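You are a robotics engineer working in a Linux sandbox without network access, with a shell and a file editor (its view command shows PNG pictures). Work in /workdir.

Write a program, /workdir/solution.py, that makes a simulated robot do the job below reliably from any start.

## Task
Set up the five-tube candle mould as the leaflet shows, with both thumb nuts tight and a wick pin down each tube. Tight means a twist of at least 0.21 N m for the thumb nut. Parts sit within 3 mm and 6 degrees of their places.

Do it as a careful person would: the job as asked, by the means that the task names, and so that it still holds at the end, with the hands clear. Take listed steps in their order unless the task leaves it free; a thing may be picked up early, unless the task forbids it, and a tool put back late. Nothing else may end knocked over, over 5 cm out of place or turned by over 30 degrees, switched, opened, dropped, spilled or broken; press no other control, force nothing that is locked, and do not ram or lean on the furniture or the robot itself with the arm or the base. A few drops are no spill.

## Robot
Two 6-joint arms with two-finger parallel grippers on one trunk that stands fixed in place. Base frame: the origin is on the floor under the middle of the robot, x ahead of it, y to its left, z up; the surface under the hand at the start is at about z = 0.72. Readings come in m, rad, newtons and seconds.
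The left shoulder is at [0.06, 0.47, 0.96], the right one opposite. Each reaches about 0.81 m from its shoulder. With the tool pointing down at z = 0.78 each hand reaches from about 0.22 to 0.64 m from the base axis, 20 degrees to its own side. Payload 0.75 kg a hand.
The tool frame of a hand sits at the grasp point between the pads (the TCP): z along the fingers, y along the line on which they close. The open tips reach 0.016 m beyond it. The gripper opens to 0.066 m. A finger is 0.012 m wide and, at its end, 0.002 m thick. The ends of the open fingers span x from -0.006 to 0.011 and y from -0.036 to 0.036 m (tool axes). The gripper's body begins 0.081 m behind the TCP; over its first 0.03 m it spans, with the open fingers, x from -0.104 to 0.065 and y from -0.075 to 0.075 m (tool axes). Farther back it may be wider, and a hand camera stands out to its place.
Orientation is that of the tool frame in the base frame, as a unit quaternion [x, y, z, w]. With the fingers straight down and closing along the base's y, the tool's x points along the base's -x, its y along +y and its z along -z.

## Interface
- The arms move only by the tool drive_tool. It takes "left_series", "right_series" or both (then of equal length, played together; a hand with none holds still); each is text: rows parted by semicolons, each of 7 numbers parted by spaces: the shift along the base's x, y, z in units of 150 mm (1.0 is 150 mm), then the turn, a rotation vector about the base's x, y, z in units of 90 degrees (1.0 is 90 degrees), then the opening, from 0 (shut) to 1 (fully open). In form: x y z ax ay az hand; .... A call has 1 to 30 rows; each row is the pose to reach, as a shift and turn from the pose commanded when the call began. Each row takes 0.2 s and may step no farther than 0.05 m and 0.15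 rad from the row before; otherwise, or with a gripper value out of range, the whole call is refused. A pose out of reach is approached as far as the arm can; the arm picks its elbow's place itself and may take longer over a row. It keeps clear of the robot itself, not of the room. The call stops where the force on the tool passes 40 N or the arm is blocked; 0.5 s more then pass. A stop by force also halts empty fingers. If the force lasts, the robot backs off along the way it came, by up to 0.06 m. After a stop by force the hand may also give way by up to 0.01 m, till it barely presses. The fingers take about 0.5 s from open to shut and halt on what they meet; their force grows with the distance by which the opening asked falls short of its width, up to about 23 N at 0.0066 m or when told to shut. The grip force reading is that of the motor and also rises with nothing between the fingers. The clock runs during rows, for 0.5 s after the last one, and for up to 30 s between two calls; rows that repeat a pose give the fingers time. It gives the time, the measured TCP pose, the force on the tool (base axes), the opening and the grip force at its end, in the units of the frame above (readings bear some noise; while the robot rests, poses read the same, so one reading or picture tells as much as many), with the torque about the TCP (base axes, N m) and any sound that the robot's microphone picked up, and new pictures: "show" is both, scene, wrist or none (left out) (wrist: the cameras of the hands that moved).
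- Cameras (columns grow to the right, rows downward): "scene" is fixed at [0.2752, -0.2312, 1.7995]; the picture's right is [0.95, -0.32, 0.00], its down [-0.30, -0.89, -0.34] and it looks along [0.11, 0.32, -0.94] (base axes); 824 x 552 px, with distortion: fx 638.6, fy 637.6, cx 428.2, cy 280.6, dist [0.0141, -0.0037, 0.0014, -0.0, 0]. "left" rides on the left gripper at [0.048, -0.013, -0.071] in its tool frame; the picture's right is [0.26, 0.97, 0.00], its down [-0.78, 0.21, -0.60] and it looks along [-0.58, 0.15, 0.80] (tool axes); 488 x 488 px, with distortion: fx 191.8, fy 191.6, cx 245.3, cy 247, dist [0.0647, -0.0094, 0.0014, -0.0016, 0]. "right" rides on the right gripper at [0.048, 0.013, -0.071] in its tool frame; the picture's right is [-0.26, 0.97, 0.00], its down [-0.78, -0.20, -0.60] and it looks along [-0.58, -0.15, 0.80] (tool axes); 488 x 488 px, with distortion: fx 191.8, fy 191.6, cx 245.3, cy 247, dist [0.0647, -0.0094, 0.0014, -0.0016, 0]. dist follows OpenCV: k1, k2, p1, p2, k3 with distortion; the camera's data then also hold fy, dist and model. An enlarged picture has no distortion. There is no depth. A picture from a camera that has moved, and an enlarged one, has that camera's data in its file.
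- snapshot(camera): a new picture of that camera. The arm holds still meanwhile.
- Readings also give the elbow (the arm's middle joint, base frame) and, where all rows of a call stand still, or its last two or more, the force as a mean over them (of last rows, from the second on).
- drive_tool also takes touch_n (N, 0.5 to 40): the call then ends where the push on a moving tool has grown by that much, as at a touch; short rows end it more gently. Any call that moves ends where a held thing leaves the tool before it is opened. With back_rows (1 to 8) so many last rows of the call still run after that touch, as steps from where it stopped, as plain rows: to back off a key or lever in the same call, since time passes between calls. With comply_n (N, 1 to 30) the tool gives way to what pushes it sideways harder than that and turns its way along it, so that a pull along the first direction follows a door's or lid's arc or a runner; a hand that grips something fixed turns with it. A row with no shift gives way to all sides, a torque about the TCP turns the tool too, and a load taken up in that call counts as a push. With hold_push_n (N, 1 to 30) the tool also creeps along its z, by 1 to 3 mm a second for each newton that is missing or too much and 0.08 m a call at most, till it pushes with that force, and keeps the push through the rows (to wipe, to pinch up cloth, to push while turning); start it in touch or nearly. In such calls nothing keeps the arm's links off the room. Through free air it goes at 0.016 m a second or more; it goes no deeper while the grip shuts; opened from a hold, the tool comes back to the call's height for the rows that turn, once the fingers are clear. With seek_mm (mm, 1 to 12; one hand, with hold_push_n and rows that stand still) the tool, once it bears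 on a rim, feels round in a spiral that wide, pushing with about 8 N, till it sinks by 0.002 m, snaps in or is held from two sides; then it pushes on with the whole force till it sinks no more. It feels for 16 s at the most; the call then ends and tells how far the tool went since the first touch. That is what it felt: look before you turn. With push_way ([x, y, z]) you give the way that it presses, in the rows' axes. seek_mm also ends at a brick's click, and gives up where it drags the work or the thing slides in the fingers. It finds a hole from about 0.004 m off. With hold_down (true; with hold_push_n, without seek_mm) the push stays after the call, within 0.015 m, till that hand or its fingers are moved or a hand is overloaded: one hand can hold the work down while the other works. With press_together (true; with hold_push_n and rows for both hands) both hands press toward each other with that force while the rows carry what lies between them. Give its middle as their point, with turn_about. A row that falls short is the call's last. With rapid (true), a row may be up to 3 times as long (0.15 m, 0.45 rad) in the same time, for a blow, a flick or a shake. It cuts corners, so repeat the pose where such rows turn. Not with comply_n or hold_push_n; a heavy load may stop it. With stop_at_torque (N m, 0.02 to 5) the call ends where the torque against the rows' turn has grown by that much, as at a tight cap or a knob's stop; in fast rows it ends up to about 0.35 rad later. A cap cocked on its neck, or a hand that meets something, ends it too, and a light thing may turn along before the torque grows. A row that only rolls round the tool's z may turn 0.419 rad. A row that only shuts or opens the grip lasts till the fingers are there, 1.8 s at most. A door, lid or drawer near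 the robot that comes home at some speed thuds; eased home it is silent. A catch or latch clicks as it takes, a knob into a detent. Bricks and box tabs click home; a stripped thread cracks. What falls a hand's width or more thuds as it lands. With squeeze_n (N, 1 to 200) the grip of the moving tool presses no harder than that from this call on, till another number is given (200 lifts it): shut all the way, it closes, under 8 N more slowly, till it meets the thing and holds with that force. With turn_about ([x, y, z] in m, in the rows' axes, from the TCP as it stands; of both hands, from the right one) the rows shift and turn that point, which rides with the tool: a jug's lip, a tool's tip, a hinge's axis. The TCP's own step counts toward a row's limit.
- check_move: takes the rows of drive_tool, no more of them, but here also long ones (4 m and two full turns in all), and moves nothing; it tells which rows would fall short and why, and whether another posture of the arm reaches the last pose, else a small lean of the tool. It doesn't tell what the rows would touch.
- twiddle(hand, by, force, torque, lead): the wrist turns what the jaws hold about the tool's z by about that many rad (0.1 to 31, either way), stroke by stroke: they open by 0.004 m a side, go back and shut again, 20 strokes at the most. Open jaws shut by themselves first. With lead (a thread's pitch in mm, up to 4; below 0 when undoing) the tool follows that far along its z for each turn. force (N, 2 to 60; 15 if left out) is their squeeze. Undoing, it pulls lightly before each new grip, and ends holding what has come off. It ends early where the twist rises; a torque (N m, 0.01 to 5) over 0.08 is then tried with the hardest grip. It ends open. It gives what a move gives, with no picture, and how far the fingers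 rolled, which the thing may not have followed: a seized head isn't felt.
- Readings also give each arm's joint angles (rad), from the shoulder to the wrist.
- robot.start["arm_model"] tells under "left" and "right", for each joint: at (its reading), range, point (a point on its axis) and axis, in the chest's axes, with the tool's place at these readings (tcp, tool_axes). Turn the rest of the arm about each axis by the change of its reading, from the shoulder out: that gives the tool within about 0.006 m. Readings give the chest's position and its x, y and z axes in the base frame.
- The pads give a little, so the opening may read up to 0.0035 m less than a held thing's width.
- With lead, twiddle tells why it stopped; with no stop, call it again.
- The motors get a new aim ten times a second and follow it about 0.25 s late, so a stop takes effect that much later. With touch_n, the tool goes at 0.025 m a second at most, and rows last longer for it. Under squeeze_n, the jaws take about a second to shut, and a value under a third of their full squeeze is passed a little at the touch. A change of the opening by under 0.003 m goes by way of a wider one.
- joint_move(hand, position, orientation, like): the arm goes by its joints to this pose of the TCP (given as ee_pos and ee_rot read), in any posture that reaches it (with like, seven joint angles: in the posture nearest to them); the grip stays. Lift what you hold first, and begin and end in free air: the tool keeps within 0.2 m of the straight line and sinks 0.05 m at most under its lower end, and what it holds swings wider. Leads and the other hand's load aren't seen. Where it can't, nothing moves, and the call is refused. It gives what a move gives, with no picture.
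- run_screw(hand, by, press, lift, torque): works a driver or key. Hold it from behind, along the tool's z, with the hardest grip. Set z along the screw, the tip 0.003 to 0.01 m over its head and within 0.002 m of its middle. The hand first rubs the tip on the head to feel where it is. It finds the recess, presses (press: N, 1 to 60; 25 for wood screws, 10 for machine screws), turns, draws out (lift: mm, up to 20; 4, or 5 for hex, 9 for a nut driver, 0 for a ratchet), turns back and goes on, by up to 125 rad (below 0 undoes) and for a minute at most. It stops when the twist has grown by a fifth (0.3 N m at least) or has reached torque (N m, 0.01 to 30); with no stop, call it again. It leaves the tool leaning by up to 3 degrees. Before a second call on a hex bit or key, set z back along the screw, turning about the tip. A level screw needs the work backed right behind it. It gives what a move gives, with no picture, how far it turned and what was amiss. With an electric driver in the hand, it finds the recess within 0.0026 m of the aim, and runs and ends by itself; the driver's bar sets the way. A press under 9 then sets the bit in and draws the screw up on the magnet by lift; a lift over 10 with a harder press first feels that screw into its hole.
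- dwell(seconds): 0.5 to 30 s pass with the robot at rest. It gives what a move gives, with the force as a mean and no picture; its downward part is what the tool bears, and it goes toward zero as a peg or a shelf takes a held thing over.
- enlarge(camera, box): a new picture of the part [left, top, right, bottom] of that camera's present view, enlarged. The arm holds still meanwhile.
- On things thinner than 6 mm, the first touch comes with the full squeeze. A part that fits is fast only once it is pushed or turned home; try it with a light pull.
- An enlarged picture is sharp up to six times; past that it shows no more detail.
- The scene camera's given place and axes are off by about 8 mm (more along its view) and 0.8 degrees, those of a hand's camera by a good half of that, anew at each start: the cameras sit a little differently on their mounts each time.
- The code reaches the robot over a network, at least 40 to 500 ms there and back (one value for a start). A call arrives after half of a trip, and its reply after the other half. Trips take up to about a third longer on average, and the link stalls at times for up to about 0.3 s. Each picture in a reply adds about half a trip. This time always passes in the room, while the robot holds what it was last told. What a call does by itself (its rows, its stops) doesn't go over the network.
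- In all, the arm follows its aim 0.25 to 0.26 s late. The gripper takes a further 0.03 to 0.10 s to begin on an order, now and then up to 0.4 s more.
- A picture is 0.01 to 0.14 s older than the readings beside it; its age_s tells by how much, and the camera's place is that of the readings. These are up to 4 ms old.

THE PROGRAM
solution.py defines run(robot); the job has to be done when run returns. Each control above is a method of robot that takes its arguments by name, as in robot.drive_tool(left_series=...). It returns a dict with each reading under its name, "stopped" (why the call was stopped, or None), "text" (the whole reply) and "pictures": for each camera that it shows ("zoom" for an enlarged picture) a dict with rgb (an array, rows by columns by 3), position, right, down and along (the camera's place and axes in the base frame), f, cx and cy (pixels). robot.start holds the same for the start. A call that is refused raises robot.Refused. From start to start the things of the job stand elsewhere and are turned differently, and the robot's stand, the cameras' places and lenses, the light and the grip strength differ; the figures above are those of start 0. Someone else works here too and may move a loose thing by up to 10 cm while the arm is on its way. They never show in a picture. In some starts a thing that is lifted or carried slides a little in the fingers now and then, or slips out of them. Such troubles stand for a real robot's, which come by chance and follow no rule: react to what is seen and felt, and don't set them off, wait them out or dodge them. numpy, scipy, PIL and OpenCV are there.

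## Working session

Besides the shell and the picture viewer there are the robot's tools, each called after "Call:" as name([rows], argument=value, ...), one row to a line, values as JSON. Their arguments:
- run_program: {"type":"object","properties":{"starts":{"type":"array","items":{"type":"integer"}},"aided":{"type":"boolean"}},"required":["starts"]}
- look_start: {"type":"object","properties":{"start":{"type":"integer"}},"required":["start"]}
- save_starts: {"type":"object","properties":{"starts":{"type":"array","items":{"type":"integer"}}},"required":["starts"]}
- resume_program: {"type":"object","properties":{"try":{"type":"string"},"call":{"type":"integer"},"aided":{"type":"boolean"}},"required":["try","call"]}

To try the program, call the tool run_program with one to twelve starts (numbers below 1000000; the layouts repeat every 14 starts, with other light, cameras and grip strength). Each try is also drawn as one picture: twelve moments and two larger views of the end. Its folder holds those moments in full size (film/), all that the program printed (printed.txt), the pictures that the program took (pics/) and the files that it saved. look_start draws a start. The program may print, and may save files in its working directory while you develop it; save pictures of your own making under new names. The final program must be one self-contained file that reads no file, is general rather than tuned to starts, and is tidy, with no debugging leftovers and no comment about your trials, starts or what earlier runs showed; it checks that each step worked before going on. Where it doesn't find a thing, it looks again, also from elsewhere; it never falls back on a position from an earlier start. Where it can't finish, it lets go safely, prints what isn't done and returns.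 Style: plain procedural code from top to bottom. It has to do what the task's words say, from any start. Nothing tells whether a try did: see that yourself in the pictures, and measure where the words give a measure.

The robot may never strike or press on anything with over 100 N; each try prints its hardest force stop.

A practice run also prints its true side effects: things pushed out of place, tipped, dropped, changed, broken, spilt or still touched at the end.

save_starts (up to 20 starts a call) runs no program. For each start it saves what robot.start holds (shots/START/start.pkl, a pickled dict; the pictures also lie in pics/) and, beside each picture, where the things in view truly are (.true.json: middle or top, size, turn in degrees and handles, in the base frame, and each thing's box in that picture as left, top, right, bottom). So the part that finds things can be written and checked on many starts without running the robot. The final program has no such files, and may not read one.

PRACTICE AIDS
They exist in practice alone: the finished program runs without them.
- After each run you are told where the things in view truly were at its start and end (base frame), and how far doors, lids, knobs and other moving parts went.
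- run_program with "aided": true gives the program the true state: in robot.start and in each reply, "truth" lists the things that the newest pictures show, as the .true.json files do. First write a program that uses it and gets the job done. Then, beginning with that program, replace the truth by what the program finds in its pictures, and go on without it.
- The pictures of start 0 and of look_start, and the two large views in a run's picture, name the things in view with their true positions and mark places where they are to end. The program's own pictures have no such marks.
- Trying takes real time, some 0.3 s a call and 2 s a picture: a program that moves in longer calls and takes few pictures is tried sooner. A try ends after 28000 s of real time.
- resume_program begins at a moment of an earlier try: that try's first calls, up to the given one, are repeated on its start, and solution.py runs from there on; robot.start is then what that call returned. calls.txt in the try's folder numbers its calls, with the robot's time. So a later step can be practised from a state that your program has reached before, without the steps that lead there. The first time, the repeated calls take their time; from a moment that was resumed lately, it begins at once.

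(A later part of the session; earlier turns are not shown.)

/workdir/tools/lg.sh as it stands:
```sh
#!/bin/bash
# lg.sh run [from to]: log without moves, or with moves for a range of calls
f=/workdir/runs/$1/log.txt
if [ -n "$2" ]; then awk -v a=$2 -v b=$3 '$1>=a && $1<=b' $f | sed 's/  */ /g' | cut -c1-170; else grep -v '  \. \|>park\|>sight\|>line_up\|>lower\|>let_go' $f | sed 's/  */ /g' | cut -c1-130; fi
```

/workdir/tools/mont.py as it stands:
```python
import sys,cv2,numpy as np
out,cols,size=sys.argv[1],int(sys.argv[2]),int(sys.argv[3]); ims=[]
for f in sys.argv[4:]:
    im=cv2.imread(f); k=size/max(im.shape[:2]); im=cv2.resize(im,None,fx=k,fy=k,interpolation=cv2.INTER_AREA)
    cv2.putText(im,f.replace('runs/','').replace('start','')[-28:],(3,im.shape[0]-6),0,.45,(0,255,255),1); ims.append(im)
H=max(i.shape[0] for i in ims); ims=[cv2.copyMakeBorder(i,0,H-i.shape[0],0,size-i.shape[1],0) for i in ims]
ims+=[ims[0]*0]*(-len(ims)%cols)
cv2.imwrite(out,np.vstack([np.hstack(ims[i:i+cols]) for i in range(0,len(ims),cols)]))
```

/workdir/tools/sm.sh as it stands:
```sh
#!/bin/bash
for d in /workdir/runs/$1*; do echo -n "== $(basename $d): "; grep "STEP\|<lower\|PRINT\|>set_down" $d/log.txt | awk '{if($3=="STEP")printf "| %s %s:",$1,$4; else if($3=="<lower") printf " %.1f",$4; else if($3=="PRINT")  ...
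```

```bash
cd /workdir && tools/lg.sh 023_start65 232 317 | grep -v "score 0\.[0-4]" | cut -c1-130 | head -120
```

```text
 232 363.9 >find_mould {}
 232 363.9 STOCK gone new missing []
 232 363.9 SET ba0.70/457 se0.73/108 se0.73/110 se0.75/114 se0.74/114 se0.74/114
 232 363.9 >lay_ready
 232 363.9 STEP tube
 232 363.9 >take left tube@[405. 302. 718.] [407.1 301.3 790.8]/4
 232 363.9 >park right
 233 374.3 . dr l [404.7 301.8 910. ] e [-2.4 0.5 -0.8] [ 0.1 0.3 -0.1] F [-7. 2. -1.] Mz 0.09 g 38.5 f 0 
 234 375.9 . dr l [409.8 300.5 852.6] e [ 2.7 -0.9 1.9] [-0.2 -0.2 -0. ] F [ 1. -1. 4.] Mz 0.02 g 38.5 f 0 
 235 375.9 fit f102 score 0.71 n 149 d [ 1.8 -0.2 0.4 0. -0.1 -0. ]
 236 377.5 . dr l [409.6 302.2 822.3] e [ 0.8 1.1 -0.8] [ 0.2 -0. 0.1] F [1. 0. 3.] Mz -0.04 g 38.5 f 0 
 237 377.5 fit f103 score 0.73 n 148 d [ 0.1 -0. 0.1 0. -0.1 0. ]
 237 377.5 >line_up left [408.8 301. 791.3]/4 ([ 3. 0. 10.]) 0 1.00 [0. 0. 1.]
 238 379.3 . dr l [408.4 300. 801.5] e [-0.4 -1. 0.2] [ 0.1 0.1 -0.1] F [ 0. -0. 4.] Mz 0.04 g 38.5 f 0 
 239 380.8 . dr l [408.7 300.5 792.8] e [-0. -0.2 0.5] [-0.2 -0.3 -0.1] F [ 2. -0. 4.] Mz 0.01 g 38.5 f 0 
 240 381.6 . dr l [408.5 301. 791.3] e [-0.2 0.4 -0.4] [0.1 0.1 0. ] F [0. 0. 3.] Mz 0.04 g 38.5 f 0 
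 241 382.8 . dr l [408.4 301. 791.3] e [-0.3 0.4 -0.4] [0.1 0.1 0. ] F [ 2. -1. 4.] Mz -0.02 g 22.7 f 24 
 242 384.6 . dr l [407.6 300.8 814.3] e [-1.2 -0.2 -2. ] [ 0.1 0.1 -0.2] F [ 0. -1. -5.] Mz 0.03 g 22.7 f 24 
 242 384.6 >sight_held left
 243 384.6 fit f104 score 0.82 n 116 d [ 0.6 0.5 0.2 0.2 -0.3 0. ]
 243 384.6 fit f105 score 0.68 n 112 d [1. 0.3 3.3 0.3 0.3 0. ]
 243 384.6 fit f107 score 0.65 n 119 d [ 0.1 0.6 -2.9 0.1 -1. 0. ]
 243 384.6 >set_in left 80
 244 387.4 . dr l [406.1 302.3 965. ] e [-1.6 1.6 -0.9] [-0.1 0.3 0.6] F [-1. -1. -6.] Mz 0.08 g 22.7 f 24 
 245 390.7 . dr l [352.8 5.4 965.7] e [ 1.8 -0. -0.2] [0.1 0.3 0. ] F [-9. 14. -4.] Mz 0.08 g 22.7 f 24 
 245 390.7 >sight_held left
 246 390.7 fit f108 score 0.67 n 119 d [-0.1 -0. 0. -0. 0. 0. ]
 246 390.7 fit f109 score 0.56 n 116 d [ 0.4 -0.2 3. 0. 0.7 0. ]
 246 390.7 fit f111 score 0.66 n 119 d [-0.1 0. -4.7 -0.1 -0.1 -0. ]
 246 390.7 >sight_seat left 80 [351. 5.4 819.5]/4
 247 393.3 . dr l [349.9 4.2 856.5] e [-1.1 -1.1 3.1] [-0.4 -0.4 -0.2] F [ 1. -1. 3.] Mz 0.08 g 22.7 f 24 
 247 393.3 >sight_mould left [351. 7.5 759.4]/0
 248 393.3 fit f112 score 0.70 n 301 d [ 0.1 -0.3 -0.3 -0.1 0.1 0.2]
 248 393.3 >sight_held left
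 249 393.3 fit f113 score 0.63 n 119 d [-0. -0. 0. -0.1 -0. 0. ]
 249 393.3 fit f114 score 0.52 n 117 d [ 0.6 -0.3 2.9 -0. 0.7 0. ]
 249 393.3 fit f116 score 0.62 n 119 d [-0.2 0. -4.7 -0. -0.1 -0. ]
 249 393.3 >line_up left [350.9 5.4 819.1]/4 [[ 6.82 0.36 71.76]] 14.50 0.50
 250 395.4 . dr l [350.1 5.8 841.3] e [-0.8 0.4 -2.3] [0.2 0.3 0. ] F [-3. 4. 3.] Mz 0.05 g 22.7 f 24 
 251 396.8 . dr l [352. 5.4 835.1] e [ 1.1 -0. 0.2] [ 0.2 -0.2 -0.1] F [-1. 1. 1.] Mz 0.02 g 22.7 f 24 
 252 397.5 . dr l [351.7 5.1 834.2] e [ 0.4 -0.1 -0.9] [-0.1 -0.1 0. ] F [ 2. -4. 2.] Mz 0.07 g 22.7 f 25 
 253 398.3 . dr l [349.9 6.3 833.4] e [-1.3 1.1 -0.7] [ 0.3 0.4 -0.2] F [-4. 5. 1.] Mz 0.04 g 22.7 f 24 
 254 399.1 . dr l [350.6 7.2 832.3] e [-0.4 1.8 -1.2] [ 0.5 0.2 -0.1] F [-6. 8. 1.] Mz 0.03 g 22.7 f 24 
 255 399.8 . dr l [351.7 5.4 832.3] e [ 0.5 -0.1 -0. ] [ 0. -0.2 0. ] F [-7. 10. 1.] Mz -0.09 g 22.7 f 24 
 255 399.8 >lower left [350.9 5.4 819.1]/4 [[ 6.82 0.36 71.76]]
 256 401.4 . dr l [352.1 2.7 831. ] e [ 0.9 -2.5 2.6] [-0.9 -0.2 -0.1] F [ 2. -3. 4.] Mz -0.05 g 22.7 f 24 
 257 402.3 . dr l [352.4 2.3 830.9] e [ 0.3 -0.4 3.3] [-0.1 -0.1 0.1] F [-1. 1. 4.] Mz -0.06 g 22.7 f 25 
 258 405.2 . dr l [353.4 1.2 830.4] e [ 1. -1.1 -0.5] [-0.3 -0.3 0. ] F [-1. -0. 5.] Mz 0.06 g 22.7 f 24 
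 259 408.2 . dr l [353. 1.8 830.6] e [-0.4 0.6 0.2] [0.1 0.2 0.1] F [-2. 1. 4.] Mz 0.02 g 22.6 f 24 
 260 411.2 . dr l [353.4 0.7 829.8] e [ 0.4 -1.1 -0.8] [-0.5 -0.1 0.1] F [ 6. -11. 6.] Mz 0.09 g 22.6 f 24 
 261 414.2 . dr l [352.2 2.5 829.4] e [-1.2 1.8 -0.4] [0.6 0.2 0. ] F [-1. 0. 4.] Mz 0.09 g 22.4 f 24 
 262 417.1 . dr l [352.9 3.7 827. ] e [ 0.7 1.2 -2.4] [ 0.3 0. -0.1] F [-2. 3. 2.] Mz 0.02 g 22.4 f 23 
 263 417.9 . dr l [353.1 3.5 826.1] e [ 0.2 -0.2 3.1] [-0.1 -0. 0. ] F [-2. 3. 4.] Mz 0.05 g 22.4 f 24 
 263 417.9 <lower 7.04
 264 419.5 . dr l [353.4 4. 841.3] e [ 0.4 0.5 -3.8] [ 0.1 -0. 0.4] F [-0. 1. -5.] Mz -0.04 g 22.4 f 24 
 264 419.5 >sight_seat left 80 [351. 5.4 819.5]/4
 265 420.6 . dr l [349.8 4.2 854.1] e [-1.1 -1.2 1. ] [ 0. 0.1 -0.1] F [ 2. -0. -4.] Mz 0.08 g 22.4 f 24 
 265 420.6 >sight_mould left [350.9 7.6 759. ]/0
 266 420.6 fit f117 score 0.57 n 291 d [-0.2 -0.2 -0.3 -0.1 -0. -0. ]
 266 420.6 >sight_held left
 267 420.6 fit f118 score 0.59 n 111 d [-7.7 3.8 1.1 3.6 7.3 0. ]
 267 420.6 fit f121 score 0.55 n 116 d [-7.9 3.8 -2.8 3.5 6.8 0. ]
 267 420.6 >line_up left [350.8 6.7 818.5]/12 [[15.31 -0.32 70.11]] 14.50 0.50
 268 422.7 . dr l [349.8 5.9 843.1] e [-1. -0.8 0.2] [-0.2 -0.2 -0.3] F [ 8. -12. -2.] Mz 0.04 g 22.4 f 24 
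 269 424.2 . dr l [350.5 5.8 836.9] e [ 0.3 -0.7 2.7] [-0.3 -0.1 -0.2] F [ 0. -2. 3.] Mz 0.08 g 22.4 f 24 
 270 425.0 . dr l [350.3 6.5 834.5] e [-0.1 -0.1 0.2] [-0.1 0.1 0. ] F [ 1. -2. 3.] Mz 0.05 g 22.4 f 24 
 271 425.8 . dr l [351.1 6.9 833.8] e [0.8 0.4 0.5] [ 0. -0. 0.1] F [-1. -0. 4.] Mz 0.09 g 22.4 f 24 
 272 426.5 . dr l [351.4 6.8 833.7] e [ 0.8 0. -0.2] [-0. -0.2 -0.1] F [ 1. -2. 5.] Mz 0.04 g 22.4 f 24 
 273 427.3 . dr l [351.6 7.1 833.5] e [ 0.9 0.2 -0.1] [-0. -0.1 0. ] F [ 1. -1. 4.] Mz -0.11 g 22.4 f 24 
 274 428.1 . dr l [350.8 7.7 833.5] e [-0.1 0.7 -0. ] [0.1 0.1 0. ] F [-3. 6. 4.] Mz -0.13 g 22.4 f 24 
 275 428.8 . dr l [350.7 7.7 833.6] e [-0.1 0.6 -0. ] [ 0.3 0.1 -0. ] F [-6. 8. 3.] Mz -0.12 g 22.4 f 24 
 276 429.6 . dr l [351.4 6.5 834. ] e [ 0.6 -0.6 1. ] [-0.2 -0.1 0.1] F [-1. 2. 5.] Mz -0.08 g 22.4 f 24 
 277 430.5 . dr l [351.8 6.4 833.7] e [ 0.7 -0.5 0.7] [-0.3 -0.2 0.1] F [-1. 3. 5.] Mz 0.04 g 22.4 f 24 
 278 431.2 . dr l [351.4 7. 833.5] e [ 0.3 0.1 -0.1] [-0. 0. 0.] F [ 1. -2. 6.] Mz 0.01 g 22.4 f 24 
 278 431.2 >lower left [350.8 6.7 818.5]/12 [[15.31 -0.32 70.11]]
 279 432.6 . dr l [352.1 6.6 833.1] e [ 0.7 -0.5 3.6] [-0.2 -0.1 -0. ] F [0. 1. 8.] Mz 0.05 g 22.4 f 24 
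 280 433.4 . dr l [352.6 5.6 833.1] e [ 0.5 -1. 2.4] [-0.3 -0.2 0. ] F [-0. 1. 9.] Mz 0.05 g 22.4 f 24 
 281 436.3 . dr l [353.5 4.8 832.8] e [ 0.9 -0.8 -0.3] [-0.1 -0.2 0.1] F [ 2. -1. 9.] Mz 0.05 g 22.4 f 24 
 282 439.3 . dr l [352.6 4.9 832.4] e [-0.9 0.1 -0.4] [-0. 0.4 0.1] F [-0. 1. 8.] Mz -0.03 g 22.4 f 24 
 283 442.3 . dr l [354. 5.8 832.1] e [ 1.3 0.9 -0.3] [ 0. -0.1 0.1] F [-3. 4. 6.] Mz 0.04 g 22.4 f 24 
 284 445.3 . dr l [356.3 7.4 829.6] e [ 2.4 1.6 -2.5] [ 0.3 -0.1 0.1] F [ 2. -0. 6.] Mz -0.04 g 22.4 f 24 
 285 446.0 . dr l [357.4 6.7 828.7] e [ 1. -0.7 2.6] [-0.2 -0.3 0. ] F [ 3. -1. 7.] Mz -0.02 g 22.4 f 24 
 286 449.0 . dr l [357.5 7.4 827.5] e [ 0.1 0.7 -1.2] [-0. 0.2 0.2] F [-2. 4. 7.] Mz -0.06 g 22.4 f 24 
 287 449.8 . dr l [357.5 7.4 827.5] e [0. 0. 2.1] [-0. -0. 0.] F [1. 3. 9.] Mz -0.06 g 22.4 f 24 
 287 449.8 <lower 9.05
 288 451.3 . dr l [352.1 10.1 834.5] e [ -5.3 2.7 -10. ] [1.1 0.9 0.2] F [ 1. -1. -6.] Mz -0.09 g 22.4 f 24 
 289 452.7 . dr l [354.9 7.4 843. ] e [-2.6 -0.1 -1.5] [ 0.5 0.1 -0.3] F [ 1. -0. -5.] Mz 0.11 g 22.4 f 24 
 289 452.7 >sight_seat left 80 [351. 5.4 819.5]/4
 290 453.5 . dr l [348.4 4.8 852.7] e [-2.3 -1.8 0.2] [-0.4 -0.3 -0.6] F [ 1. -0. -5.] Mz -0.02 g 22.4 f 24 
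 290 453.5 >sight_mould left [351.1 7.4 758.7]/0
 291 453.5 fit f122 score 0.53 n 360 d [-0.3 0.2 0.1 -0.1 0. -0. ]
 291 453.5 >sight_held left
 292 453.5 fit f123 score 0.61 n 111 d [ 3. 0.3 0.6 0.4 -2.6 -0. ]
 292 453.5 fit f124 score 0.51 n 112 d [ 3.6 0.1 4. 0.5 -1.9 -0. ]
 292 453.5 fit f126 score 0.60 n 112 d [ 2.8 0.4 -4.2 0.4 -2.8 -0. ]
 292 453.5 >line_up left [350.8 6.2 818.1]/10 [[12.84 1.48 70.08]] 14.50 0.50
 293 455.6 . dr l [350.5 5.3 844. ] e [-0.3 -0.9 1.4] [-0.1 -0.1 0.1] F [-7. 10. 0.] Mz -0.08 g 22.4 f 24 
 294 457.2 . dr l [352.3 5.7 835.8] e [ 1.7 -0.2 2.2] [-0.2 -0. -0.1] F [ 1. -2. 2.] Mz 0.02 g 22.4 f 24 
 295 457.9 . dr l [352.4 6.1 834.9] e [ 1.1 -0. 0.4] [-0.2 -0.2 0.1] F [ 3. -5. 4.] Mz -0.07 g 22.4 f 24 
 296 458.7 . dr l [352.7 7.3 834.8] e [ 1.4 1. -0. ] [-0. -0.1 0.1] F [-1. 2. 4.] Mz 0.03 g 22.4 f 24 
 297 459.5 . dr l [352.3 7.6 835.1] e [0.6 0.8 0.2] [ 0.2 -0.1 -0.1] F [-1. 1. 4.] Mz 0.01 g 22.4 f 24 
 298 460.2 . dr l [353.3 7.3 834.6] e [1.6 0.5 2. ] [-0.2 0. 0.3] F [0. 2. 6.] Mz -0.09 g 22.4 f 24 
 299 461.0 . dr l [353.9 7.4 834.3] e [1.6 0.4 1.7] [-0. -0.4 -0. ] F [-2. 4. 8.] Mz -0.05 g 22.4 f 24 
 300 461.8 . dr l [354.4 7.2 834.3] e [1.9 0.1 1.7] [-0.2 -0.2 0.1] F [ 2. -1. 7.] Mz -0.01 g 22.4 f 23 
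 301 462.5 . dr l [355.1 7.3 834.5] e [ 2.2 -0. 1.9] [-0.3 -0.2 0.2] F [2. 1. 9.] Mz 0.0 g 22.4 f 24 
 302 463.3 . dr l [355. 7.5 834.2] e [ 1.7 -0. 1.6] [-0.2 -0.1 0.2] F [-3. 8. 11.] Mz 0.04 g 22.4 f 24 
 303 464.1 . dr l [355.1 7.5 834.2] e [ 1.5 -0.2 1.6] [-0.1 -0.4 -0. ] F [ 3. 0. 10.] Mz -0.1 g 22.4 f 24 
 304 464.8 . dr l [354.9 7.5 834. ] e [ 1.3 -0.2 1.4] [-0.2 0.1 0.2] F [ 1. 3. 11.] Mz 0.02 g 22.6 f 24 
 305 465.6 . dr l [355.2 7.1 833.6] e [ 1.3 -0.7 1.1] [-0.2 -0.4 -0. ] F [ 6. -2. 13.] Mz 0.02 g 22.6 f 24 
 306 466.4 . dr l [355. 7.4 833.5] e [ 1. -0.3 0.9] [-0.4 0.1 -0. ] F [ 3. 2. 12.] Mz 0.04 g 22.7 f 24 
 307 467.1 . dr l [354.4 7.5 833.1] e [ 0.1 -0.5 0.5] [-0.1 -0. 0. ] F [ 2. 3. 11.] Mz 0.01 g 22.4 f 24 
 307 467.1 >lower left [350.8 6.2 818.1]/10 [[12.84 1.48 70.08]]
 308 468.5 . dr l [354.6 7. 832.3] e [ 0.5 -1. 3.2] [-0.3 -0.1 0.1] F [ 5. -3. 15.] Mz 0.0 g 22.8 f 24 
 309 471.5 . dr l [354.2 8.8 828.6] e [-0.4 1.8 -3.7] [ 0.5 0.3 -0. ] F [ 2. 2. 12.] Mz 0.07 g 23.8 f 23 
 310 474.5 . dr l [355. 9.8 827.8] e [ 0.8 1. -0.7] [ 0.2 0.1 -0.1] F [ 5. 1. 12.] Mz 0.0 g 23.3 f 24 
 311 477.4 . dr l [355.8 10.5 827. ] e [ 0.7 0.6 -0.8] [-0. 0.1 0.3] F [ 4. -1. 13.] Mz -0.01 g 23.4 f 24 
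 312 480.4 . dr l [356.1 11.6 825.7] e [ 0.3 1.1 -1.3] [0.2 0.1 0. ] F [-0. 8. 11.] Mz -0.02 g 23.1 f 24 
 313 483.4 . dr l [357.4 12.7 824.3] e [ 1.3 1.2 -1.4] [ 0.1 -0. 0.4] F [4. 0. 9.] Mz -0.01 g 22.6 f 24 
 314 484.1 . dr l [357.8 12.3 824.1] e [ 0.4 -0.4 2. ] [-0.1 -0.2 -0. ] F [ 8. -2. 12.] Mz 0.0 g 22.6 f 24 
 315 487.1 . dr l [357.7 12. 822.6] e [-0. -0.4 -1.5] [-0.2 0.2 0.1] F [ 4. 1. 10.] Mz 0.1 g 22.6 f 24 
```

```bash
cd /workdir && python3 tools/mont.py v/m.jpg 3 500 runs/023_start65/f112.jpg runs/023_start65/f117.jpg runs/023_start65/f122.jpg runs/023_start65/f146.jpg runs/023_start65/f151.jpg runs/023_start65/f191.jpg; grep TRUE runs/023_start65/log.txt | grep -i "seal\|base" | cut -c1-150; cat src/20_shapes.py | sed -n 60,140p
```

```text
2386 3548.9 TRUE mould base [0.357, -0.07, 0.794] -89.0 0
2386 3548.9 TRUE tip seal [0.356, -0.029, 0.745] 51.0 0
2386 3548.9 TRUE tip seal [0.358, 0.015, 0.745] 116.0 79
2386 3548.9 TRUE tip seal [0.358, -0.149, 0.745] -92.0 0
2386 3548.9 TRUE tip seal [0.358, -0.109, 0.745] 130.0 0
2386 3548.9 TRUE tip seal [0.357, -0.069, 0.745] -152.0 0
        [ring(x, 17.05, 14.38, 40) for x in SOCKETS] + [ring(x, 102.65, 7.42, 20) for x in POSTS]
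        + [ring(x, 148, 3.0, 16) for x in POSTS]
        + [rectangle(139.44, 39.44, 17.15, 7, 50, 14), rectangle(140, 40, 2.3, 7, 24, 8)],
        [(x, 19, 101, 7.35, 14) for x in POSTS] + [(x, 105, 146, 3.8, 14) for x in POSTS],
        [slab(-139.4, 139.4, -39.4, 39.4, 0, 17, 4)] + [cone(x, 5, 102.6, 7.3, 7.3) for x in POSTS]
        + [cone(x, 50, 147, 3.75, 3.75) for x in POSTS]),
    "seal": shape(
        [ring(0, 30, 7.96, 24), ring(0, 30, 8.6, 24), ring(0, 17.95, 13, 48), ring(0, 0.95, 13, 48)],
        [(0, 2, 17, 13, 8), (0, 20, 25, 9.8, 4)],
        [cone(0, 0, 17.9, 13, 13), cone(0, 5, 25, 9.8, 9.8), cone(0, 25, 30, 9.8, 8.6)]),
    "tube": shape(
        [ring(0, 80, 10.68, 40), ring(0, 80, 11.63, 40), ring(0, 0.4, 12, 40)],
        [(0, 2, 78, 11.95, 24)],
        [cone(0, 0, 79.8, 11.9, 11.9)],
        bore=(ring(0, 0.2, 10.55, 40), 80, 10.2)),
    "trough": shape(
        [ring(x, 10, 10.68, 32) for x in SOCKETS] + [ring(x, 10, 4.2, 24) for x in POSTS]
        + [rectangle(134.8, 24, 0.7, 6, 30, 8), rectangle(101.7, 23.75, 21.8, 4, 30, 8), rectangle(99, 20.25, 21.9, 1, 30, 8)]
        + [segment((s * 134.6, -18, 10), (s * 134.6, 18, 10), 10) for s in (1, -1)]
        + [segment((s * 106, t * 23.65, 10), (s * 129, t * 23.65, 10), 6) for s in (1, -1) for t in (1, -1)],
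        [],
        [slab(-134.6, 134.6, -23.6, 23.6, 0, 10, 3), slab(-101.7, 101.7, 20.3, 23.7, 1, 21.8),
         slab(-101.7, 101.7, -23.7, -20.3, 1, 21.8), slab(99, 101.7, -22, 22, 1, 21.8), slab(-101.7, -99, -22, 22, 1, 21.8)]),
    "bar": shape(
        [ring(x, 22, 4.42, 24) for x in SOCKETS] + [ring(x, 22, 4.2, 24) for x in POSTS]
        + [ring(x, 0.3, 8.95, 20) for x in POSTS] + [ring(x, 0, 4.2, 16) for x in POSTS]
        + [ring(x, 14, 2.2, 12) for x in SOCKETS] + [rectangle(131.6, 8.76, 22, 4, 50, 5), rectangle(132, 9, 14.9, 4, 24, 2)],
        [(x, 1, 13, 8.95, 4) for x in POSTS],
        [slab(-131.7, 131.7, -8.7, 8.7, 14, 22, 2)] + [cone(x, 0, 15, 8.9, 8.9) for x in POSTS]),
    "nut": shape(
        [ring(0, 14, 4.4, 24), dodecagon(14, 13.6), dodecagon(4.3, 14), ring(0, 0, 4.4, 16), ring(0, 0, 7, 24)],
        [(0, 5, 13, 13.8, 4)],
        [cone(0, 4, 14, 13.4, 13.4), cone(0, 0, 5, 7, 7)]),
    "pin": shape(
        [ring(0, 123, 5.2, 16), ring(0, 121.8, 6.4, 24), ring(0, 107.3, 6.3, 24), ring(0, 1, 1.35, 40)],
        [(0, 108, 121, 6.4, 8), (0, 24, 106, 1.4, 20), (0, 2, 24, 1.4, 14)],
        [cone(0, 106.8, 121.8, 6.25, 6.25), cone(0, 1, 108, 1.45, 1.45)]),
    "rack": shape(
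        [ring(28 * i, 20, 13.4, 32, 28 * (-1) ** (i + 1)) for i in range(-2, 3)]
        + [rectangle(79.7, 54.7, 20, 4, 30, 20), rectangle(80, 55, 0.4, 4, 16, 10)],
        [],
        [slab(-79.7, 79.7, -54.7, 54.7, 0, 20, 2)]),
    "block": shape(
        [ring(25 * i, 46, 2.6, 6, 25 * (-1) ** (i + 1)) for i in range(-2, 3)]
        + [rectangle(70, 45, 46, 4, 30, 20), rectangle(70, 45, 0.4, 4, 16, 10)],
        [],
        [slab(-70, 70, -45, 45, 0, 46, 2)]),
    "cup": shape(
        [ring(0, 35, 27.7, 48), ring(0, 35, 26.2, 48), ring(0, 0.5, 27.7, 48)],
        [(0, 2, 33, 27.7, 12)],
        [cone(0, 0, 35, 27.7, 27.7)]),
}


def box_corners(x0, x1, y, z0, z1):
    return [(x, s * y, z) for x in (x0, x1) for s in (1, -1) for z in (z0, z1)]


def hand_pieces(gap):
    """Corners of the convex pieces of a hand in its tool frame: four of the fingers, then the body."""
    pieces = []
    for s in (1, -1):
        tip = [(x, s * (gap / 2 + y), 16) for x in (-4, 9) for y in (0, 2.5)]
        waist = [(x, s * (gap / 2 + y), -32) for x in (-22, 20) for y in (2, 25)]
        root = [(x, s * (gap / 2 + y), z) for x in (-28, 28) for y in (3, 27) for z in (-45, -62)]
        pieces += [tip + waist, waist + root]
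    return pieces + [box_corners(-23, 23, 75, -100, -70), box_corners(-36, 36, 75, -106, -96),
                     box_corners(44, 66, 26, -112, -70), box_corners(-104, -55, 23, -130, -81),
                     box_corners(-55, 44, 32, -200, -100)]


def fingertips(gap):
    """The outline of the fingertips as their own camera sees it."""
    edges = []
    for s in (1, -1):
        outer, back, corner, heel, inner = ((x, s * (gap / 2 + y), z) for x, y, z in (
            (8.25, 1.75, 16), (13.4, 13.3, -10), (8.25, -0.1, 16), (-1.65, -0.1, 16), (-10.8, 2.45, -10)))
        edges += [segment(outer, back, 20), segment(corner, heel, 10), segment(heel, inner, 20)]
    return shape(edges, [], [])
```

View /workdir/v/m.jpg

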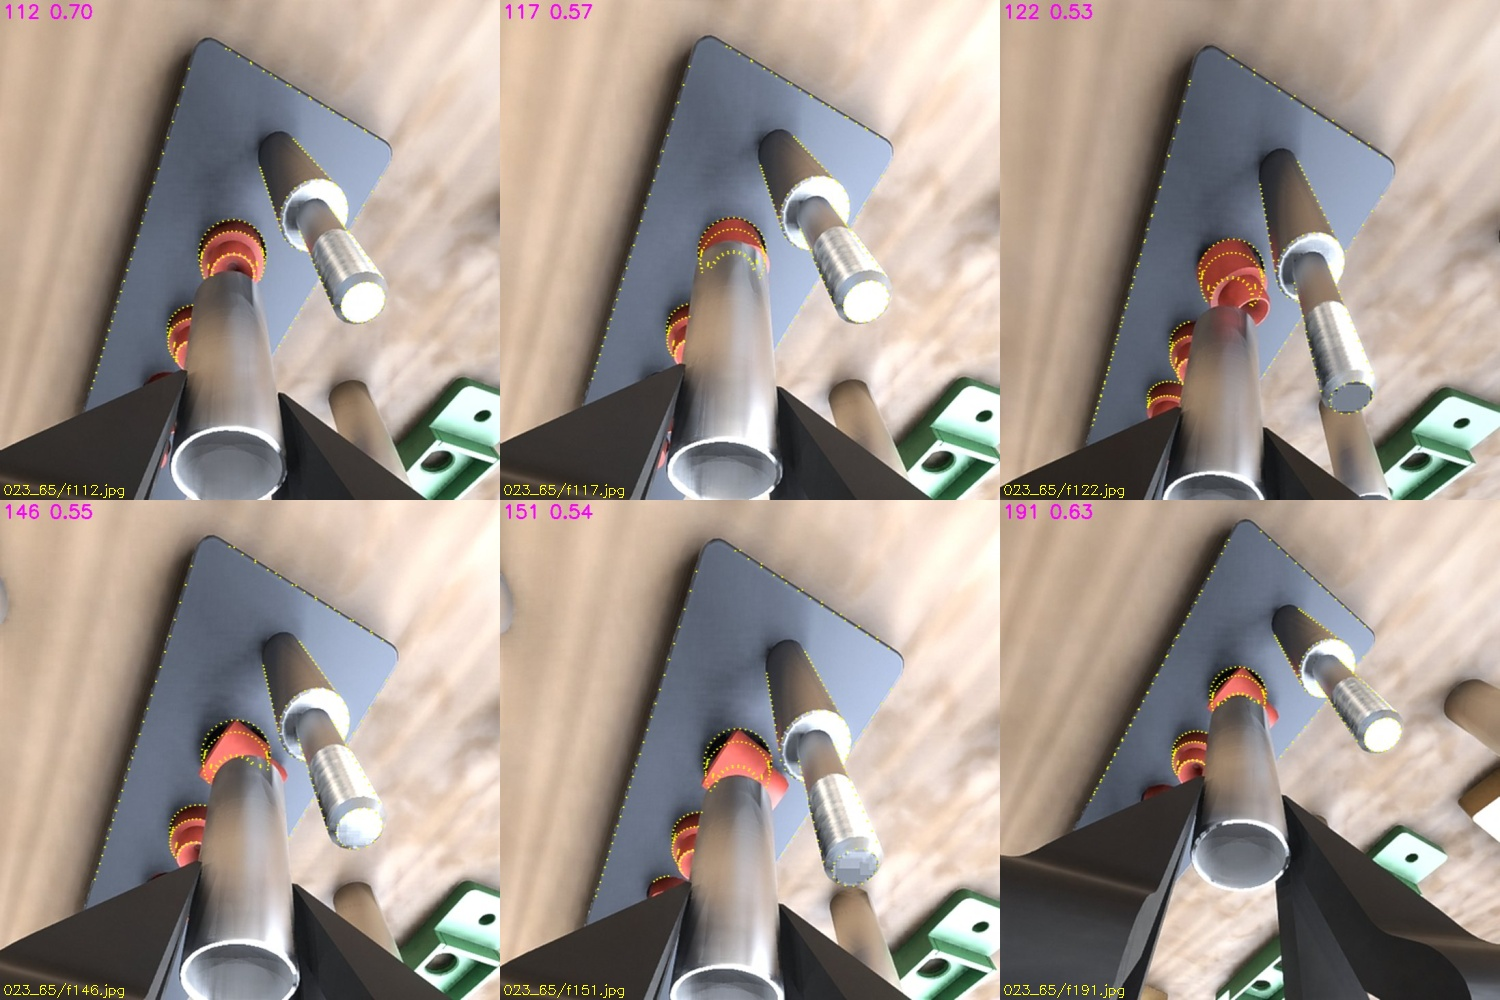

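```bash
cd /workdir; tools/sm.sh 023 | cut -c1-420 | grep -E "start(70|71|72|73|75)"; tools/lg.sh 023_start70 | grep -E "PRINT|STEP|screw_down|SET" | awk '$1>400' | cut -c1-150 | head -40
```

```text
== 023_start70: | 59 seal: -0.9| 86 seal: -0.2| 120 seal: -0.7| 160 seal: !| 178 seal: -0.7| 205 seal: -0.9 (down) -1.4 (down) -0.4| 301 tube: -0.5| 341 tube: 0.1| 371 tube: 0.3| 406 tube: -0.0| 436 tube: (down) -1.8| 462 tube: 0.5| 503 trough: 36.0 -0.0 (down)| 551 bar: 36.1 (down) 33.4 25.3 18.4 (down)| 622 nut: -0.4| 809 nut: 1.2 !| 1236 nut: !| 1800 nut: !| 2409 nut:| 2530 pin: 97.6 -1.4 (down)| 2576 pin: 97.8 -1
== 023_start71: | 60 seal: -0.5| 93 seal: -1.0| 133 seal: -0.3| 167 seal: 0.2| 200 seal: -0.3 (down) 1.3| 273 tube: -0.1| 304 tube: -0.3| 341 tube: -0.0| 380 tube: -0.8| 426 tube: 1.5| 479 trough: 37.6 -0.2 (down)| 532 bar: 23.1 0.1 (down)| 582 nut: 6.5 1.2| 778 nut: 0.7| 971 pin: 95.1 -0.9 (down) ! ! ! ! ! ! ! ! ! ! ! ! !
== 023_start72: | 60 seal: -0.8| 94 seal: 0.3| 122 seal: -0.9| 155 seal: 0.5| 186 seal: 0.2| 229 tube: -1.2| 260 tube: 0.1| 292 tube: 0.2| 323 tube: -0.4| 353 tube: 2.2| 393 trough: 38.5 (down) 38.4 38.1 0.5 (down)| 457 bar: 27.1 0.4 (down)| 503 nut: 0.2| 676 nut: 0.3| 865 pin: 97.4 -1.2 (down)| 911 pin: 96.8 -3.3 (down)| 961 pin: 97.5 0.4 (down)| 1017 pin: 98.2 -2.5 (down)| 1064 pin: 96.3 0.1 (down)| 1113 pin: 98.2 
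== 023_start73: | 58 seal: -0.4| 92 seal: 1.3| 126 seal: -0.6| 154 seal: 0.3| 187 seal: !| 258 seal: !| 313 seal: !| 368 seal: !| 423 seal: !| 478 seal: !| 533 seal: !| 588 seal: !| 643 seal: !| 698 seal: !| 753 seal: !| 808 seal: ! !
== 023_start75: | 60 seal: -0.1| 92 seal: -0.9| 127 seal: -0.0| 161 seal: (down) 0.7| 183 seal: -0.5| 216 seal: (down) 0.7| 239 seal: -0.1 (down) 1.2| 312 tube: 10.0 12.2 0.1| 382 tube: -0.2| 412 tube: 0.4| 449 tube: -0.4| 480 tube: 0.1| 521 trough: 46.9 (down) 47.1 35.5 1.4 (down)| 610 bar: !| 625 bar: 27.9 -0.4 (down)| 682 nut: -1.6| 867 nut: !| 951 nut: 32.0 0.0 (down)| 1051 nut: 1.9| 1289 pin: 96.5 0.5 (down)| 13
 406 766.9 STEP tube
 436 814.0 STEP tube
 462 860.6 STEP tube
 503 915.3 SET ba0.67/442 se0.52/28 se0.59/38 se0.54/26 se0.61/38 tu0.68/128 tu0.67/122 tu0.64/125 tu0.65/128 tu0.73/128 se0.62/37
 503 915.3 STEP trough
 551 989.6 SET ba0.58/263 tr0.66/397 se0.45/20 se0.43/21 se0.50/20 se0.49/21 tu0.00/2 tu0.00/4 tu0.00/3 tu0.00/3 tu0.00/1 se0.46/2
 551 989.6 STEP bar
 622 1113.8 SET ba0.57/232 tr0.72/262 ba0.72/279 se0.44/20 se0.48/20 se0.48/20 se0.45/21 tu0.00/2 tu0.00/4 tu0.00/3 tu0.00/3 tu0.0
 622 1113.8 STEP nut
 651 1165.1 >screw_down nut@[517. 213. 864.] 120
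 809 1481.7 STEP nut
 845 1542.8 >screw_down nut@[519. -27. 867.] -120
1223 2152.6 PRINT Setback: the mould is not where it was
1234 2159.6 SET ba0.60/224 tr0.71/257 ba0.71/249 se0.51/22 se0.41/23 se0.50/22 se0.47/24 nu0.72/107 tu0.00/4 tu0.00/6 tu0.00/5 tu0
1236 2176.6 STEP nut
1236 2176.6 >screw_down nut@[540. -28. 861.] -120
1787 3085.3 PRINT Setback: the mould is not where it was
1798 3092.7 SET ba0.64/241 tr0.71/266 ba0.72/252 se0.47/26 se0.50/27 se0.46/25 se0.50/27 nu0.69/107 tu0.00/5 tu0.00/7 tu0.00/7 tu0
1800 3109.6 STEP nut
1800 3109.6 >screw_down nut@[573. -29. 861.] -120
2396 4030.6 PRINT Setback: the mould is not where it was
2407 4038.0 SET ba0.66/244 tr0.71/266 ba0.73/251 se0.45/27 se0.54/28 se0.43/27 se0.53/29 nu0.67/109 tu0.00/5 tu0.00/8 tu0.00/7 tu0
2409 4054.2 STEP nut
2409 4054.2 >screw_down nut@[586. -32. 861.] -120
2530 4238.0 SET ba0.65/218 tr0.72/260 ba0.77/230 se0.44/27 se0.53/28 se0.48/26 se0.51/29 nu0.67/109 tu0.00/5 tu0.00/7 tu0.00/7 tu0
2530 4238.0 STEP pin
2576 4317.9 STEP pin
2625 4401.5 STEP pin
2675 4486.2 STEP pin
2725 4570.5 STEP pin
2774 4652.0 STEP pin
2828 4738.6 STEP pin
2879 4823.9 STEP pin
2928 4905.0 PRINT The mould is set up.
```

```bash
cd /workdir && tools/lg.sh 023_start70 845 935 | cut -c1-130 | grep -v ">sight\|>park" | head -110
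```

```text
 845 1542.8 . dr r [519.2 -27.2 920.5] e [ 0.2 -0.3 -1.4] [0. 0.1 0.1] F [ 4. 5. -4.] Mz 0.06 g 34.3 f 0 
 845 1542.8 >screw_down nut@[519. -27. 867.] -120
 845 1542.8 >plan_strokes -120
 845 1542.8 <plan_strokes (right [-5.3 0. 19.5]/32 6.11 4.54)
 846 1545.7 . dr r [518.3 -32.4 916.8] e [0.5 0.1 1.2] [-0.1 0.1 -0.4] F [ 9. 8. -1.] Mz -0.05 g 41.1 f 0 
 847 1547.4 . dr r [517.8 -32.8 900.7] e [-0.1 -0.3 1.4] [-0.1 -0. -0.1] F [1. 1. 4.] Mz -0.01 g 41.1 f 0 
 848 1547.4 fit f334 score 0.65 n 430 d [-0.3 0.3 -0.1 0. 0. 0.1]
 849 1547.4 fit f335 score 0.59 n 106 d [-0.3 0. 1.2 -0.3 -0.3 6. ]
 849 1547.4 >line_up right [518. -32.8 885.1]/32 ([ 3. 0. 10.]) 0 0.70
 850 1549.7 . dr r [518.6 -32.6 894.7] e [ 0.6 0.2 -0.4] [-0. 0. -0.3] F [1. 1. 4.] Mz 0.01 g 41.1 f 0 
 851 1551.5 . dr r [516.9 -32.8 882.5] e [-1.2 -0.1 -3.2] [0.1 0.1 0.7] F [3. 4. 2.] Mz 0.0 g 41.1 f 0 
 852 1552.5 . dr r [517.2 -32.9 884.2] e [-0.6 -0.1 -0.9] [-0. 0.1 0.1] F [ 0. 1. -5.] Mz 0.08 g 41.1 f 0 
 853 1553.9 . dr r [518.4 -33. 885.2] e [ 0.6 -0.2 0.1] [ 0.1 0. -0.4] F [10. 7. -1.] Mz 0.07 g 26.9 f 33 
 854 1554.9 . dr r [518.4 -33.1 885.2] e [-0. -0.1 1.6] [ 0. -0.1 0.1] F [ 0. -0. 3.] Mz -0.02 g 26.9 f 33 
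 855 1559.1 . dr r [513.1 -26.1 884.6] e [-0.9 0.9 -0.4] [ 0.3 -0.1 0.5] F [ -9. -12. -0.] Mz 0.14 g 26.9 f 33 
 856 1560.5 . dr r [513.5 -26.9 885. ] e [-0.5 0.1 0.1] [-0.1 0.1 -0.2] F [-11. -14. 0.] Mz 0.03 g 41.7 f 0 
 857 1564.2 . dr r [517.9 -32.7 897.8] e [-0. 0.3 -1.2] [0.1 0. 0.1] F [-11. -8. -1.] Mz -0.11 g 41.7 f 0 
 858 1565.2 . dr r [518.3 -32.1 902. ] e [0.3 0.7 1.9] [0.1 0. 0.3] F [-1. -2. -4.] Mz 0.0 g 41.7 f 0 
 859 1565.2 fit f336 score 0.67 n 408 d [-0.4 0.2 -0.1 -0. 0. 0. ]
 860 1565.2 fit f337 score 0.60 n 106 d [-0.2 -0.1 0.1 0.1 -0.3 7.8]
 860 1565.2 >line_up right [517.9 -33. 884.9]/32 ([ 3. 0. 10.]) 0 0.70
 861 1567.5 . dr r [518.4 -33.1 896.7] e [ 0.5 -0. 1.8] [ 0.1 -0.1 -0.1] F [6. 3. 2.] Mz 0.02 g 41.7 f 0 
 862 1569.3 . dr r [517.1 -34.7 879.4] e [-1.2 -1.7 -5.9] [-0.6 0.6 -0.1] F [-10. -8. 1.] Mz -0.06 g 41.7 f 0 
 863 1570.9 . dr r [518.9 -32.3 887. ] e [1. 1. 2.1] [ 0.4 -0.5 0.1] F [ 7. 4. -3.] Mz 0.09 g 41.7 f 0 
 864 1571.9 . dr r [518.1 -32.2 888.7] e [0. 0.8 2.1] [ 0.2 -0.1 -0. ] F [ 1. 1. -3.] Mz 0.08 g 41.7 f 0 
 865 1572.9 . dr r [518. -33. 886.4] e [ 0. -0.1 0.5] [-0. 0.1 -0.1] F [-1. -0. 2.] Mz -0.11 g 41.7 f 0 
 866 1574.1 . dr r [517.7 -33.2 884. ] e [-0.3 -0.3 -0.9] [-0.1 0. 0.1] F [1. 1. 3.] Mz 0.0 g 41.7 f 0 
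 867 1575.9 . dr r [517.9 -34. 881.8] e [-0. -1.1 -3.1] [-0.2 0.2 -0.2] F [-1. -2. 2.] Mz 0.13 g 26.9 f 33 
 868 1576.8 . dr r [518.1 -34. 881.8] e [0.1 0. 1.5] [-0. -0. 0.] F [-6. -4. 2.] Mz -0.04 g 26.9 f 33 
 869 1582.2 . dr r [512.5 -25.9 881.4] e [-1.2 2. -0.2] [ 0.1 -0.1 0.6] F [ -8. -12. -1.] Mz 0.19 g 26.9 f 33 
 870 1583.6 . dr r [513. -26. 881.5] e [-0.7 1.9 0. ] [ 0.2 -0.3 0.4] F [-4. -6. 1.] Mz 0.05 g 41.7 f 0 
 871 1587.4 . dr r [517.7 -33.8 895. ] e [ 0.3 -1.8 -0.6] [-0.2 -0.4 -0.4] F [-12. -8. 1.] Mz -0.12 g 41.7 f 0 
 872 1588.4 . dr r [517. -32.9 899.5] e [-0.9 0.1 -0.4] [0. 0.1 0.2] F [-11. -9. 0.] Mz 0.02 g 41.7 f 0 
 873 1588.4 fit f338 score 0.66 n 456 d [-0.1 -0. -0. 0. 0. 0. ]
 874 1588.4 fit f339 score 0.60 n 106 d [-0.3 0.1 -0. -0.1 -0.2 5.4]
 874 1588.4 >line_up right [518.1 -33. 884.7]/32 ([ 3. 0. 10.]) 0 0.70
 875 1590.8 . dr r [518.3 -32.9 895.8] e [0.2 0.1 1.1] [ 0. 0.1 -0.1] F [-3. -1. 4.] Mz 0.0 g 41.7 f 0 
 876 1592.5 . dr r [519.7 -33.2 884.9] e [ 1.4 -0.4 -0. ] [-0.1 -0.1 -0.1] F [-2. -2. 3.] Mz 0.03 g 41.7 f 0 
 877 1593.5 . dr r [518.6 -32.6 884.9] e [0.2 0.5 0. ] [ 0.1 -0.2 -0. ] F [0. 2. 3.] Mz -0.12 g 41.7 f 0 
 878 1594.9 . dr r [518.3 -32.6 884.5] e [-0.1 0.4 -0.4] [ 0.1 -0.1 0.1] F [2. 3. 5.] Mz -0.02 g 26.8 f 33 
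 879 1595.9 . dr r [518.4 -32.7 884.4] e [ 0. -0.1 1.4] [ 0. -0. 0.] F [5. 4. 7.] Mz -0.05 g 26.8 f 33 
 880 1600.1 . dr r [513.7 -26.3 883.9] e [-0.3 0.3 -0.2] [0.2 0. 0.3] F [ -9. -13. 1.] Mz 0.14 g 26.8 f 33 
 881 1601.5 . dr r [513.8 -25.9 883.9] e [-0.2 0.7 -0.2] [ 0.3 -0.1 0.2] F [-2. -2. 2.] Mz 0.02 g 41.7 f 0 
 882 1605.2 . dr r [517.6 -33. 896.6] e [-0.7 -0.9 -1.3] [-0.4 -0.1 -0.4] F [-12. -8. 0.] Mz -0.11 g 41.7 f 0 
 883 1606.2 . dr r [518.3 -33.2 896.8] e [ 0.2 -0.2 -2.9] [ 0.2 -0.2 0.2] F [-3. -2. -0.] Mz 0.01 g 41.7 f 0 
 884 1606.2 fit f340 score 0.66 n 418 d [-0.1 0.1 0. -0. 0. -0. ]
 885 1606.2 fit f341 score 0.60 n 106 d [-0.3 0. -0. -0.1 -0.3 6.6]
 885 1606.2 >line_up right [517.9 -33. 884.5]/32 ([ 3. 0. 10.]) 0 0.70
 886 1608.5 . dr r [518.5 -33.3 896.8] e [ 0.6 -0.3 2.3] [ 0.2 -0.2 0.2] F [-6. -5. 0.] Mz 0.02 g 41.7 f 0 
 887 1610.3 . dr r [518.3 -32.8 886.8] e [0.3 0.3 1.6] [-0. 0.1 -0.3] F [-1. -1. 3.] Mz -0.03 g 41.7 f 0 
 888 1611.3 . dr r [517.6 -33. 883.6] e [-0.8 -0.2 -1.4] [-0.1 0. 0.1] F [2. 1. 3.] Mz -0.04 g 41.7 f 0 
 889 1612.7 . dr r [518.2 -33.4 883.2] e [-0.1 -0.6 -1.8] [-0. -0. -0.1] F [0. 0. 2.] Mz 0.13 g 26.7 f 33 
 890 1613.7 . dr r [518.2 -33.4 883.2] e [0. 0. 1.5] [0. 0. 0.] F [ 0. -2. 4.] Mz 0.1 g 26.7 f 33 
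 891 1617.9 . dr r [513.4 -26.4 883.3] e [-0.5 1. 0.4] [0.1 0. 0.5] F [ -9. -13. -1.] Mz 0.13 g 26.7 f 33 
 892 1619.2 . dr r [513.4 -26.5 882.8] e [-0.5 0.8 -0.1] [0.1 0.1 0.4] F [-7. -8. 1.] Mz 0.01 g 41.8 f 0 
 893 1623.0 . dr r [517. -32.8 895.9] e [-0.8 -0.2 -0.9] [-0.2 0.2 -0.5] F [-12. -8. 0.] Mz -0.14 g 41.8 f 0 
 894 1624.0 . dr r [517.5 -32.3 900.1] e [-0.4 0.7 0.7] [0.2 0.1 0.3] F [-6. -3. -3.] Mz -0.13 g 41.8 f 0 
 895 1624.0 fit f342 score 0.66 n 418 d [-0.3 0.2 -0.2 -0. 0. 0. ]
 896 1624.0 fit f343 score 0.59 n 105 d [-0.3 -0. 0.1 0.2 -0.2 10.6]
 896 1624.0 >line_up right [517.7 -33.2 884.3]/32 ([ 3. 0. 10.]) 0 0.70
 897 1626.3 . dr r [519.7 -34.2 895.4] e [ 2. -1. 1.1] [ 0.1 -0.5 -0. ] F [1. 0. 3.] Mz 0.04 g 41.8 f 0 
 898 1627.3 . dr r [517. -34. 887.] e [-0.7 -0.8 -2.3] [-0.3 0.3 -0.1] F [-5. -6. 1.] Mz -0.07 g 41.8 f 0 
 899 1628.3 . dr r [516.2 -33.3 884.1] e [-1.4 0. -1.2] [-0.3 0.3 0.2] F [-5. -5. 1.] Mz 0.06 g 41.8 f 0 
 900 1629.4 . dr r [517.4 -33.2 883. ] e [ 0. -0. -1.4] [-0.1 0.1 -0. ] F [-7. -6. 1.] Mz 0.05 g 41.8 f 0 
 901 1630.8 . dr r [518.3 -33.5 882.9] e [ 0.9 -0.3 -1.4] [-0. 0.1 -0.1] F [-9. -8. 1.] Mz 0.06 g 27.0 f 33 
 902 1631.8 . dr r [518.3 -33.5 882.8] e [-0. -0. 1.4] [-0. 0. -0.] F [-5. -6. 2.] Mz 0.09 g 27.0 f 33 
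 903 1636.3 . dr r [513.1 -26.1 882.7] e [-0.8 1.3 0.2] [-0.1 -0.2 0.2] F [-10. -14. -0.] Mz 0.13 g 27.0 f 33 
 904 1637.7 . dr r [513.7 -26.3 883.8] e [-0.2 1.1 1.3] [-0.3 -0.4 0.1] F [ -9. -15. 0.] Mz 0.1 g 41.6 f 0 
 905 1641.5 . dr r [518.2 -32.1 898.7] e [0.2 0.1 0.8] [-0. 0.1 -0.2] F [-12. -9. -0.] Mz -0.14 g 41.6 f 0 
 906 1642.5 . dr r [518. -32.6 898.5] e [ 0.3 0.6 -0.7] [-0. -0.2 -0. ] F [12. 11. -1.] Mz -0.07 g 41.6 f 0 
 907 1642.5 fit f344 score 0.66 n 399 d [ 0.2 0. -0.2 -0. 0. 0. ]
 908 1642.5 fit f345 score 0.61 n 106 d [-0.3 0. -0.1 0.2 -0.3 11.2]
 908 1642.5 >line_up right [517.7 -32.9 883.8]/32 ([ 3. 0. 10.]) 0 0.70
 909 1644.8 . dr r [517.7 -33.1 895.5] e [-0. -0.2 1.7] [0.2 0.1 0.1] F [-0. 0. 3.] Mz -0.05 g 41.6 f 0 
 910 1646.6 . dr r [518.3 -33.5 884.2] e [ 0.6 -0.4 0.2] [-0. 0. -0.1] F [0. 0. 3.] Mz -0.04 g 41.6 f 0 
 911 1647.6 . dr r [518.2 -33.5 883.9] e [ 0.3 -0.5 -0.5] [-0.2 -0.1 0.1] F [-0. 1. 4.] Mz 0.02 g 41.6 f 0 
 912 1649.0 . dr r [518.2 -33.5 883.7] e [ 0.3 -0.5 -0.8] [-0.1 -0.1 0. ] F [1. 1. 5.] Mz 0.0 g 26.7 f 33 
 913 1650.0 . dr r [518.2 -33.5 883.6] e [0. 0. 1.5] [ 0. -0. 0.] F [-4. -2. 4.] Mz -0.03 g 26.7 f 32 
 914 1654.5 . dr r [513.1 -26.2 883.3] e [-0.7 1.2 -0.1] [ 0.3 -0.4 0.4] F [ -8. -13. -0.] Mz 0.15 g 26.6 f 33 
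 915 1655.9 . dr r [513.4 -25.6 883.3] e [-0.4 1.8 -0.1] [ 0.5 -0.4 0.1] F [0. 0. 3.] Mz 0.04 g 41.8 f 0 
 916 1659.7 . dr r [516.3 -32.8 894.7] e [-1.4 -0.9 -2.5] [-0.5 -0.4 -0.3] F [-12. -8. 0.] Mz -0.09 g 41.8 f 0 
 917 1660.7 . dr r [518.7 -34.5 898.9] e [ 0.9 -1.6 0.3] [ 0.3 0. -0.1] F [-11. -8. -1.] Mz -0.1 g 41.8 f 0 
 918 1660.7 fit f346 score 0.65 n 405 d [-0.3 -0.4 -0.2 -0. 0. -0. ]
 919 1660.7 fit f347 score 0.57 n 106 d [-0.3 -0. 0.1 -0.1 -0.2 5.2]
 919 1660.7 >line_up right [518.1 -33.1 883.5]/32 ([ 3. 0. 10.]) 0 0.70
 920 1663.1 . dr r [519. -32.9 893. ] e [ 0.9 0.2 -0.5] [-0.2 0. 0. ] F [-12. -9. 0.] Mz 0.03 g 41.8 f 0 
 921 1664.8 . dr r [518.3 -32.4 885.5] e [-0. 0.7 1. ] [-0.1 -0.1 0. ] F [2. 1. 3.] Mz -0.02 g 41.8 f 0 
 922 1665.8 . dr r [517.4 -32.8 883.4] e [-0.8 0.1 -0.8] [0.1 0.1 0.1] F [-4. -2. 3.] Mz -0.1 g 41.8 f 0 
 923 1667.2 . dr r [517.8 -33. 883.3] e [-0.4 -0.1 -1. ] [0.1 0.1 0.1] F [-6. -4. 1.] Mz -0.1 g 26.4 f 33 
 924 1668.2 . dr r [517.9 -33. 883.2] e [ 0.1 -0. 1.4] [ 0. -0. -0.] F [-4. -4. 2.] Mz -0.02 g 26.4 f 32 
 925 1672.4 . dr r [513.5 -26.4 882.8] e [ 0. 0.6 -0.1] [ 0.2 -0.1 0.3] F [ -8. -12. 0.] Mz 0.17 g 26.6 f 33 
 926 1673.6 . dr r [513.4 -26.4 882.7] e [-0.1 0.6 -0.2] [ 0.2 -0.1 0.2] F [2. 2. 2.] Mz 0.04 g 41.6 f 0 
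 927 1677.5 . dr r [515.9 -32. 896. ] e [-1.9 0.4 -0.7] [ 0.2 -0. -0.4] F [-11. -8. 0.] Mz -0.1 g 41.6 f 0 
 928 1678.5 . dr r [519. -33.8 898. ] e [ 0.9 -0.7 -0.4] [-0.1 -0.1 0.2] F [-12. -9. 0.] Mz -0.12 g 41.6 f 0 
 929 1678.5 fit f348 score 0.64 n 400 d [-0.3 -0.2 0.1 -0. 0. 0. ]
 930 1678.5 fit f349 score 0.58 n 106 d [-0.2 -0. -0. -0.1 -0.5 12.2]
 930 1678.5 >line_up right [518.2 -33.4 883.5]/32 ([ 3. 0. 10.]) 0 0.70
 931 1680.7 . dr r [519.5 -34.4 893.7] e [ 1.2 -1.1 0.2] [-0.2 -0.1 -0.1] F [2. 1. 3.] Mz -0.02 g 41.6 f 0 
 932 1682.5 . dr r [518. -32.5 885.8] e [-0.5 1. 0.6] [ 0.4 0.2 -0.1] F [2. 2. 2.] Mz -0.06 g 41.6 f 0 
 933 1683.5 . dr r [517.8 -33.3 882.7] e [-0.4 -0. -1.8] [ 0. -0.2 0.1] F [3. 2. 1.] Mz -0.05 g 41.6 f 0 
 934 1684.9 . dr r [518.1 -33.5 882.4] e [-0.2 -0.3 -2.1] [-0. -0.1 0.2] F [-8. -7. 1.] Mz -0.12 g 26.7 f 33 
 935 1685.9 . dr r [518.1 -33.5 882.3] e [-0. -0. 1.4] [-0. 0. -0.] F [-9. -8. 2.] Mz -0.16 g 26.7 f 33 
```

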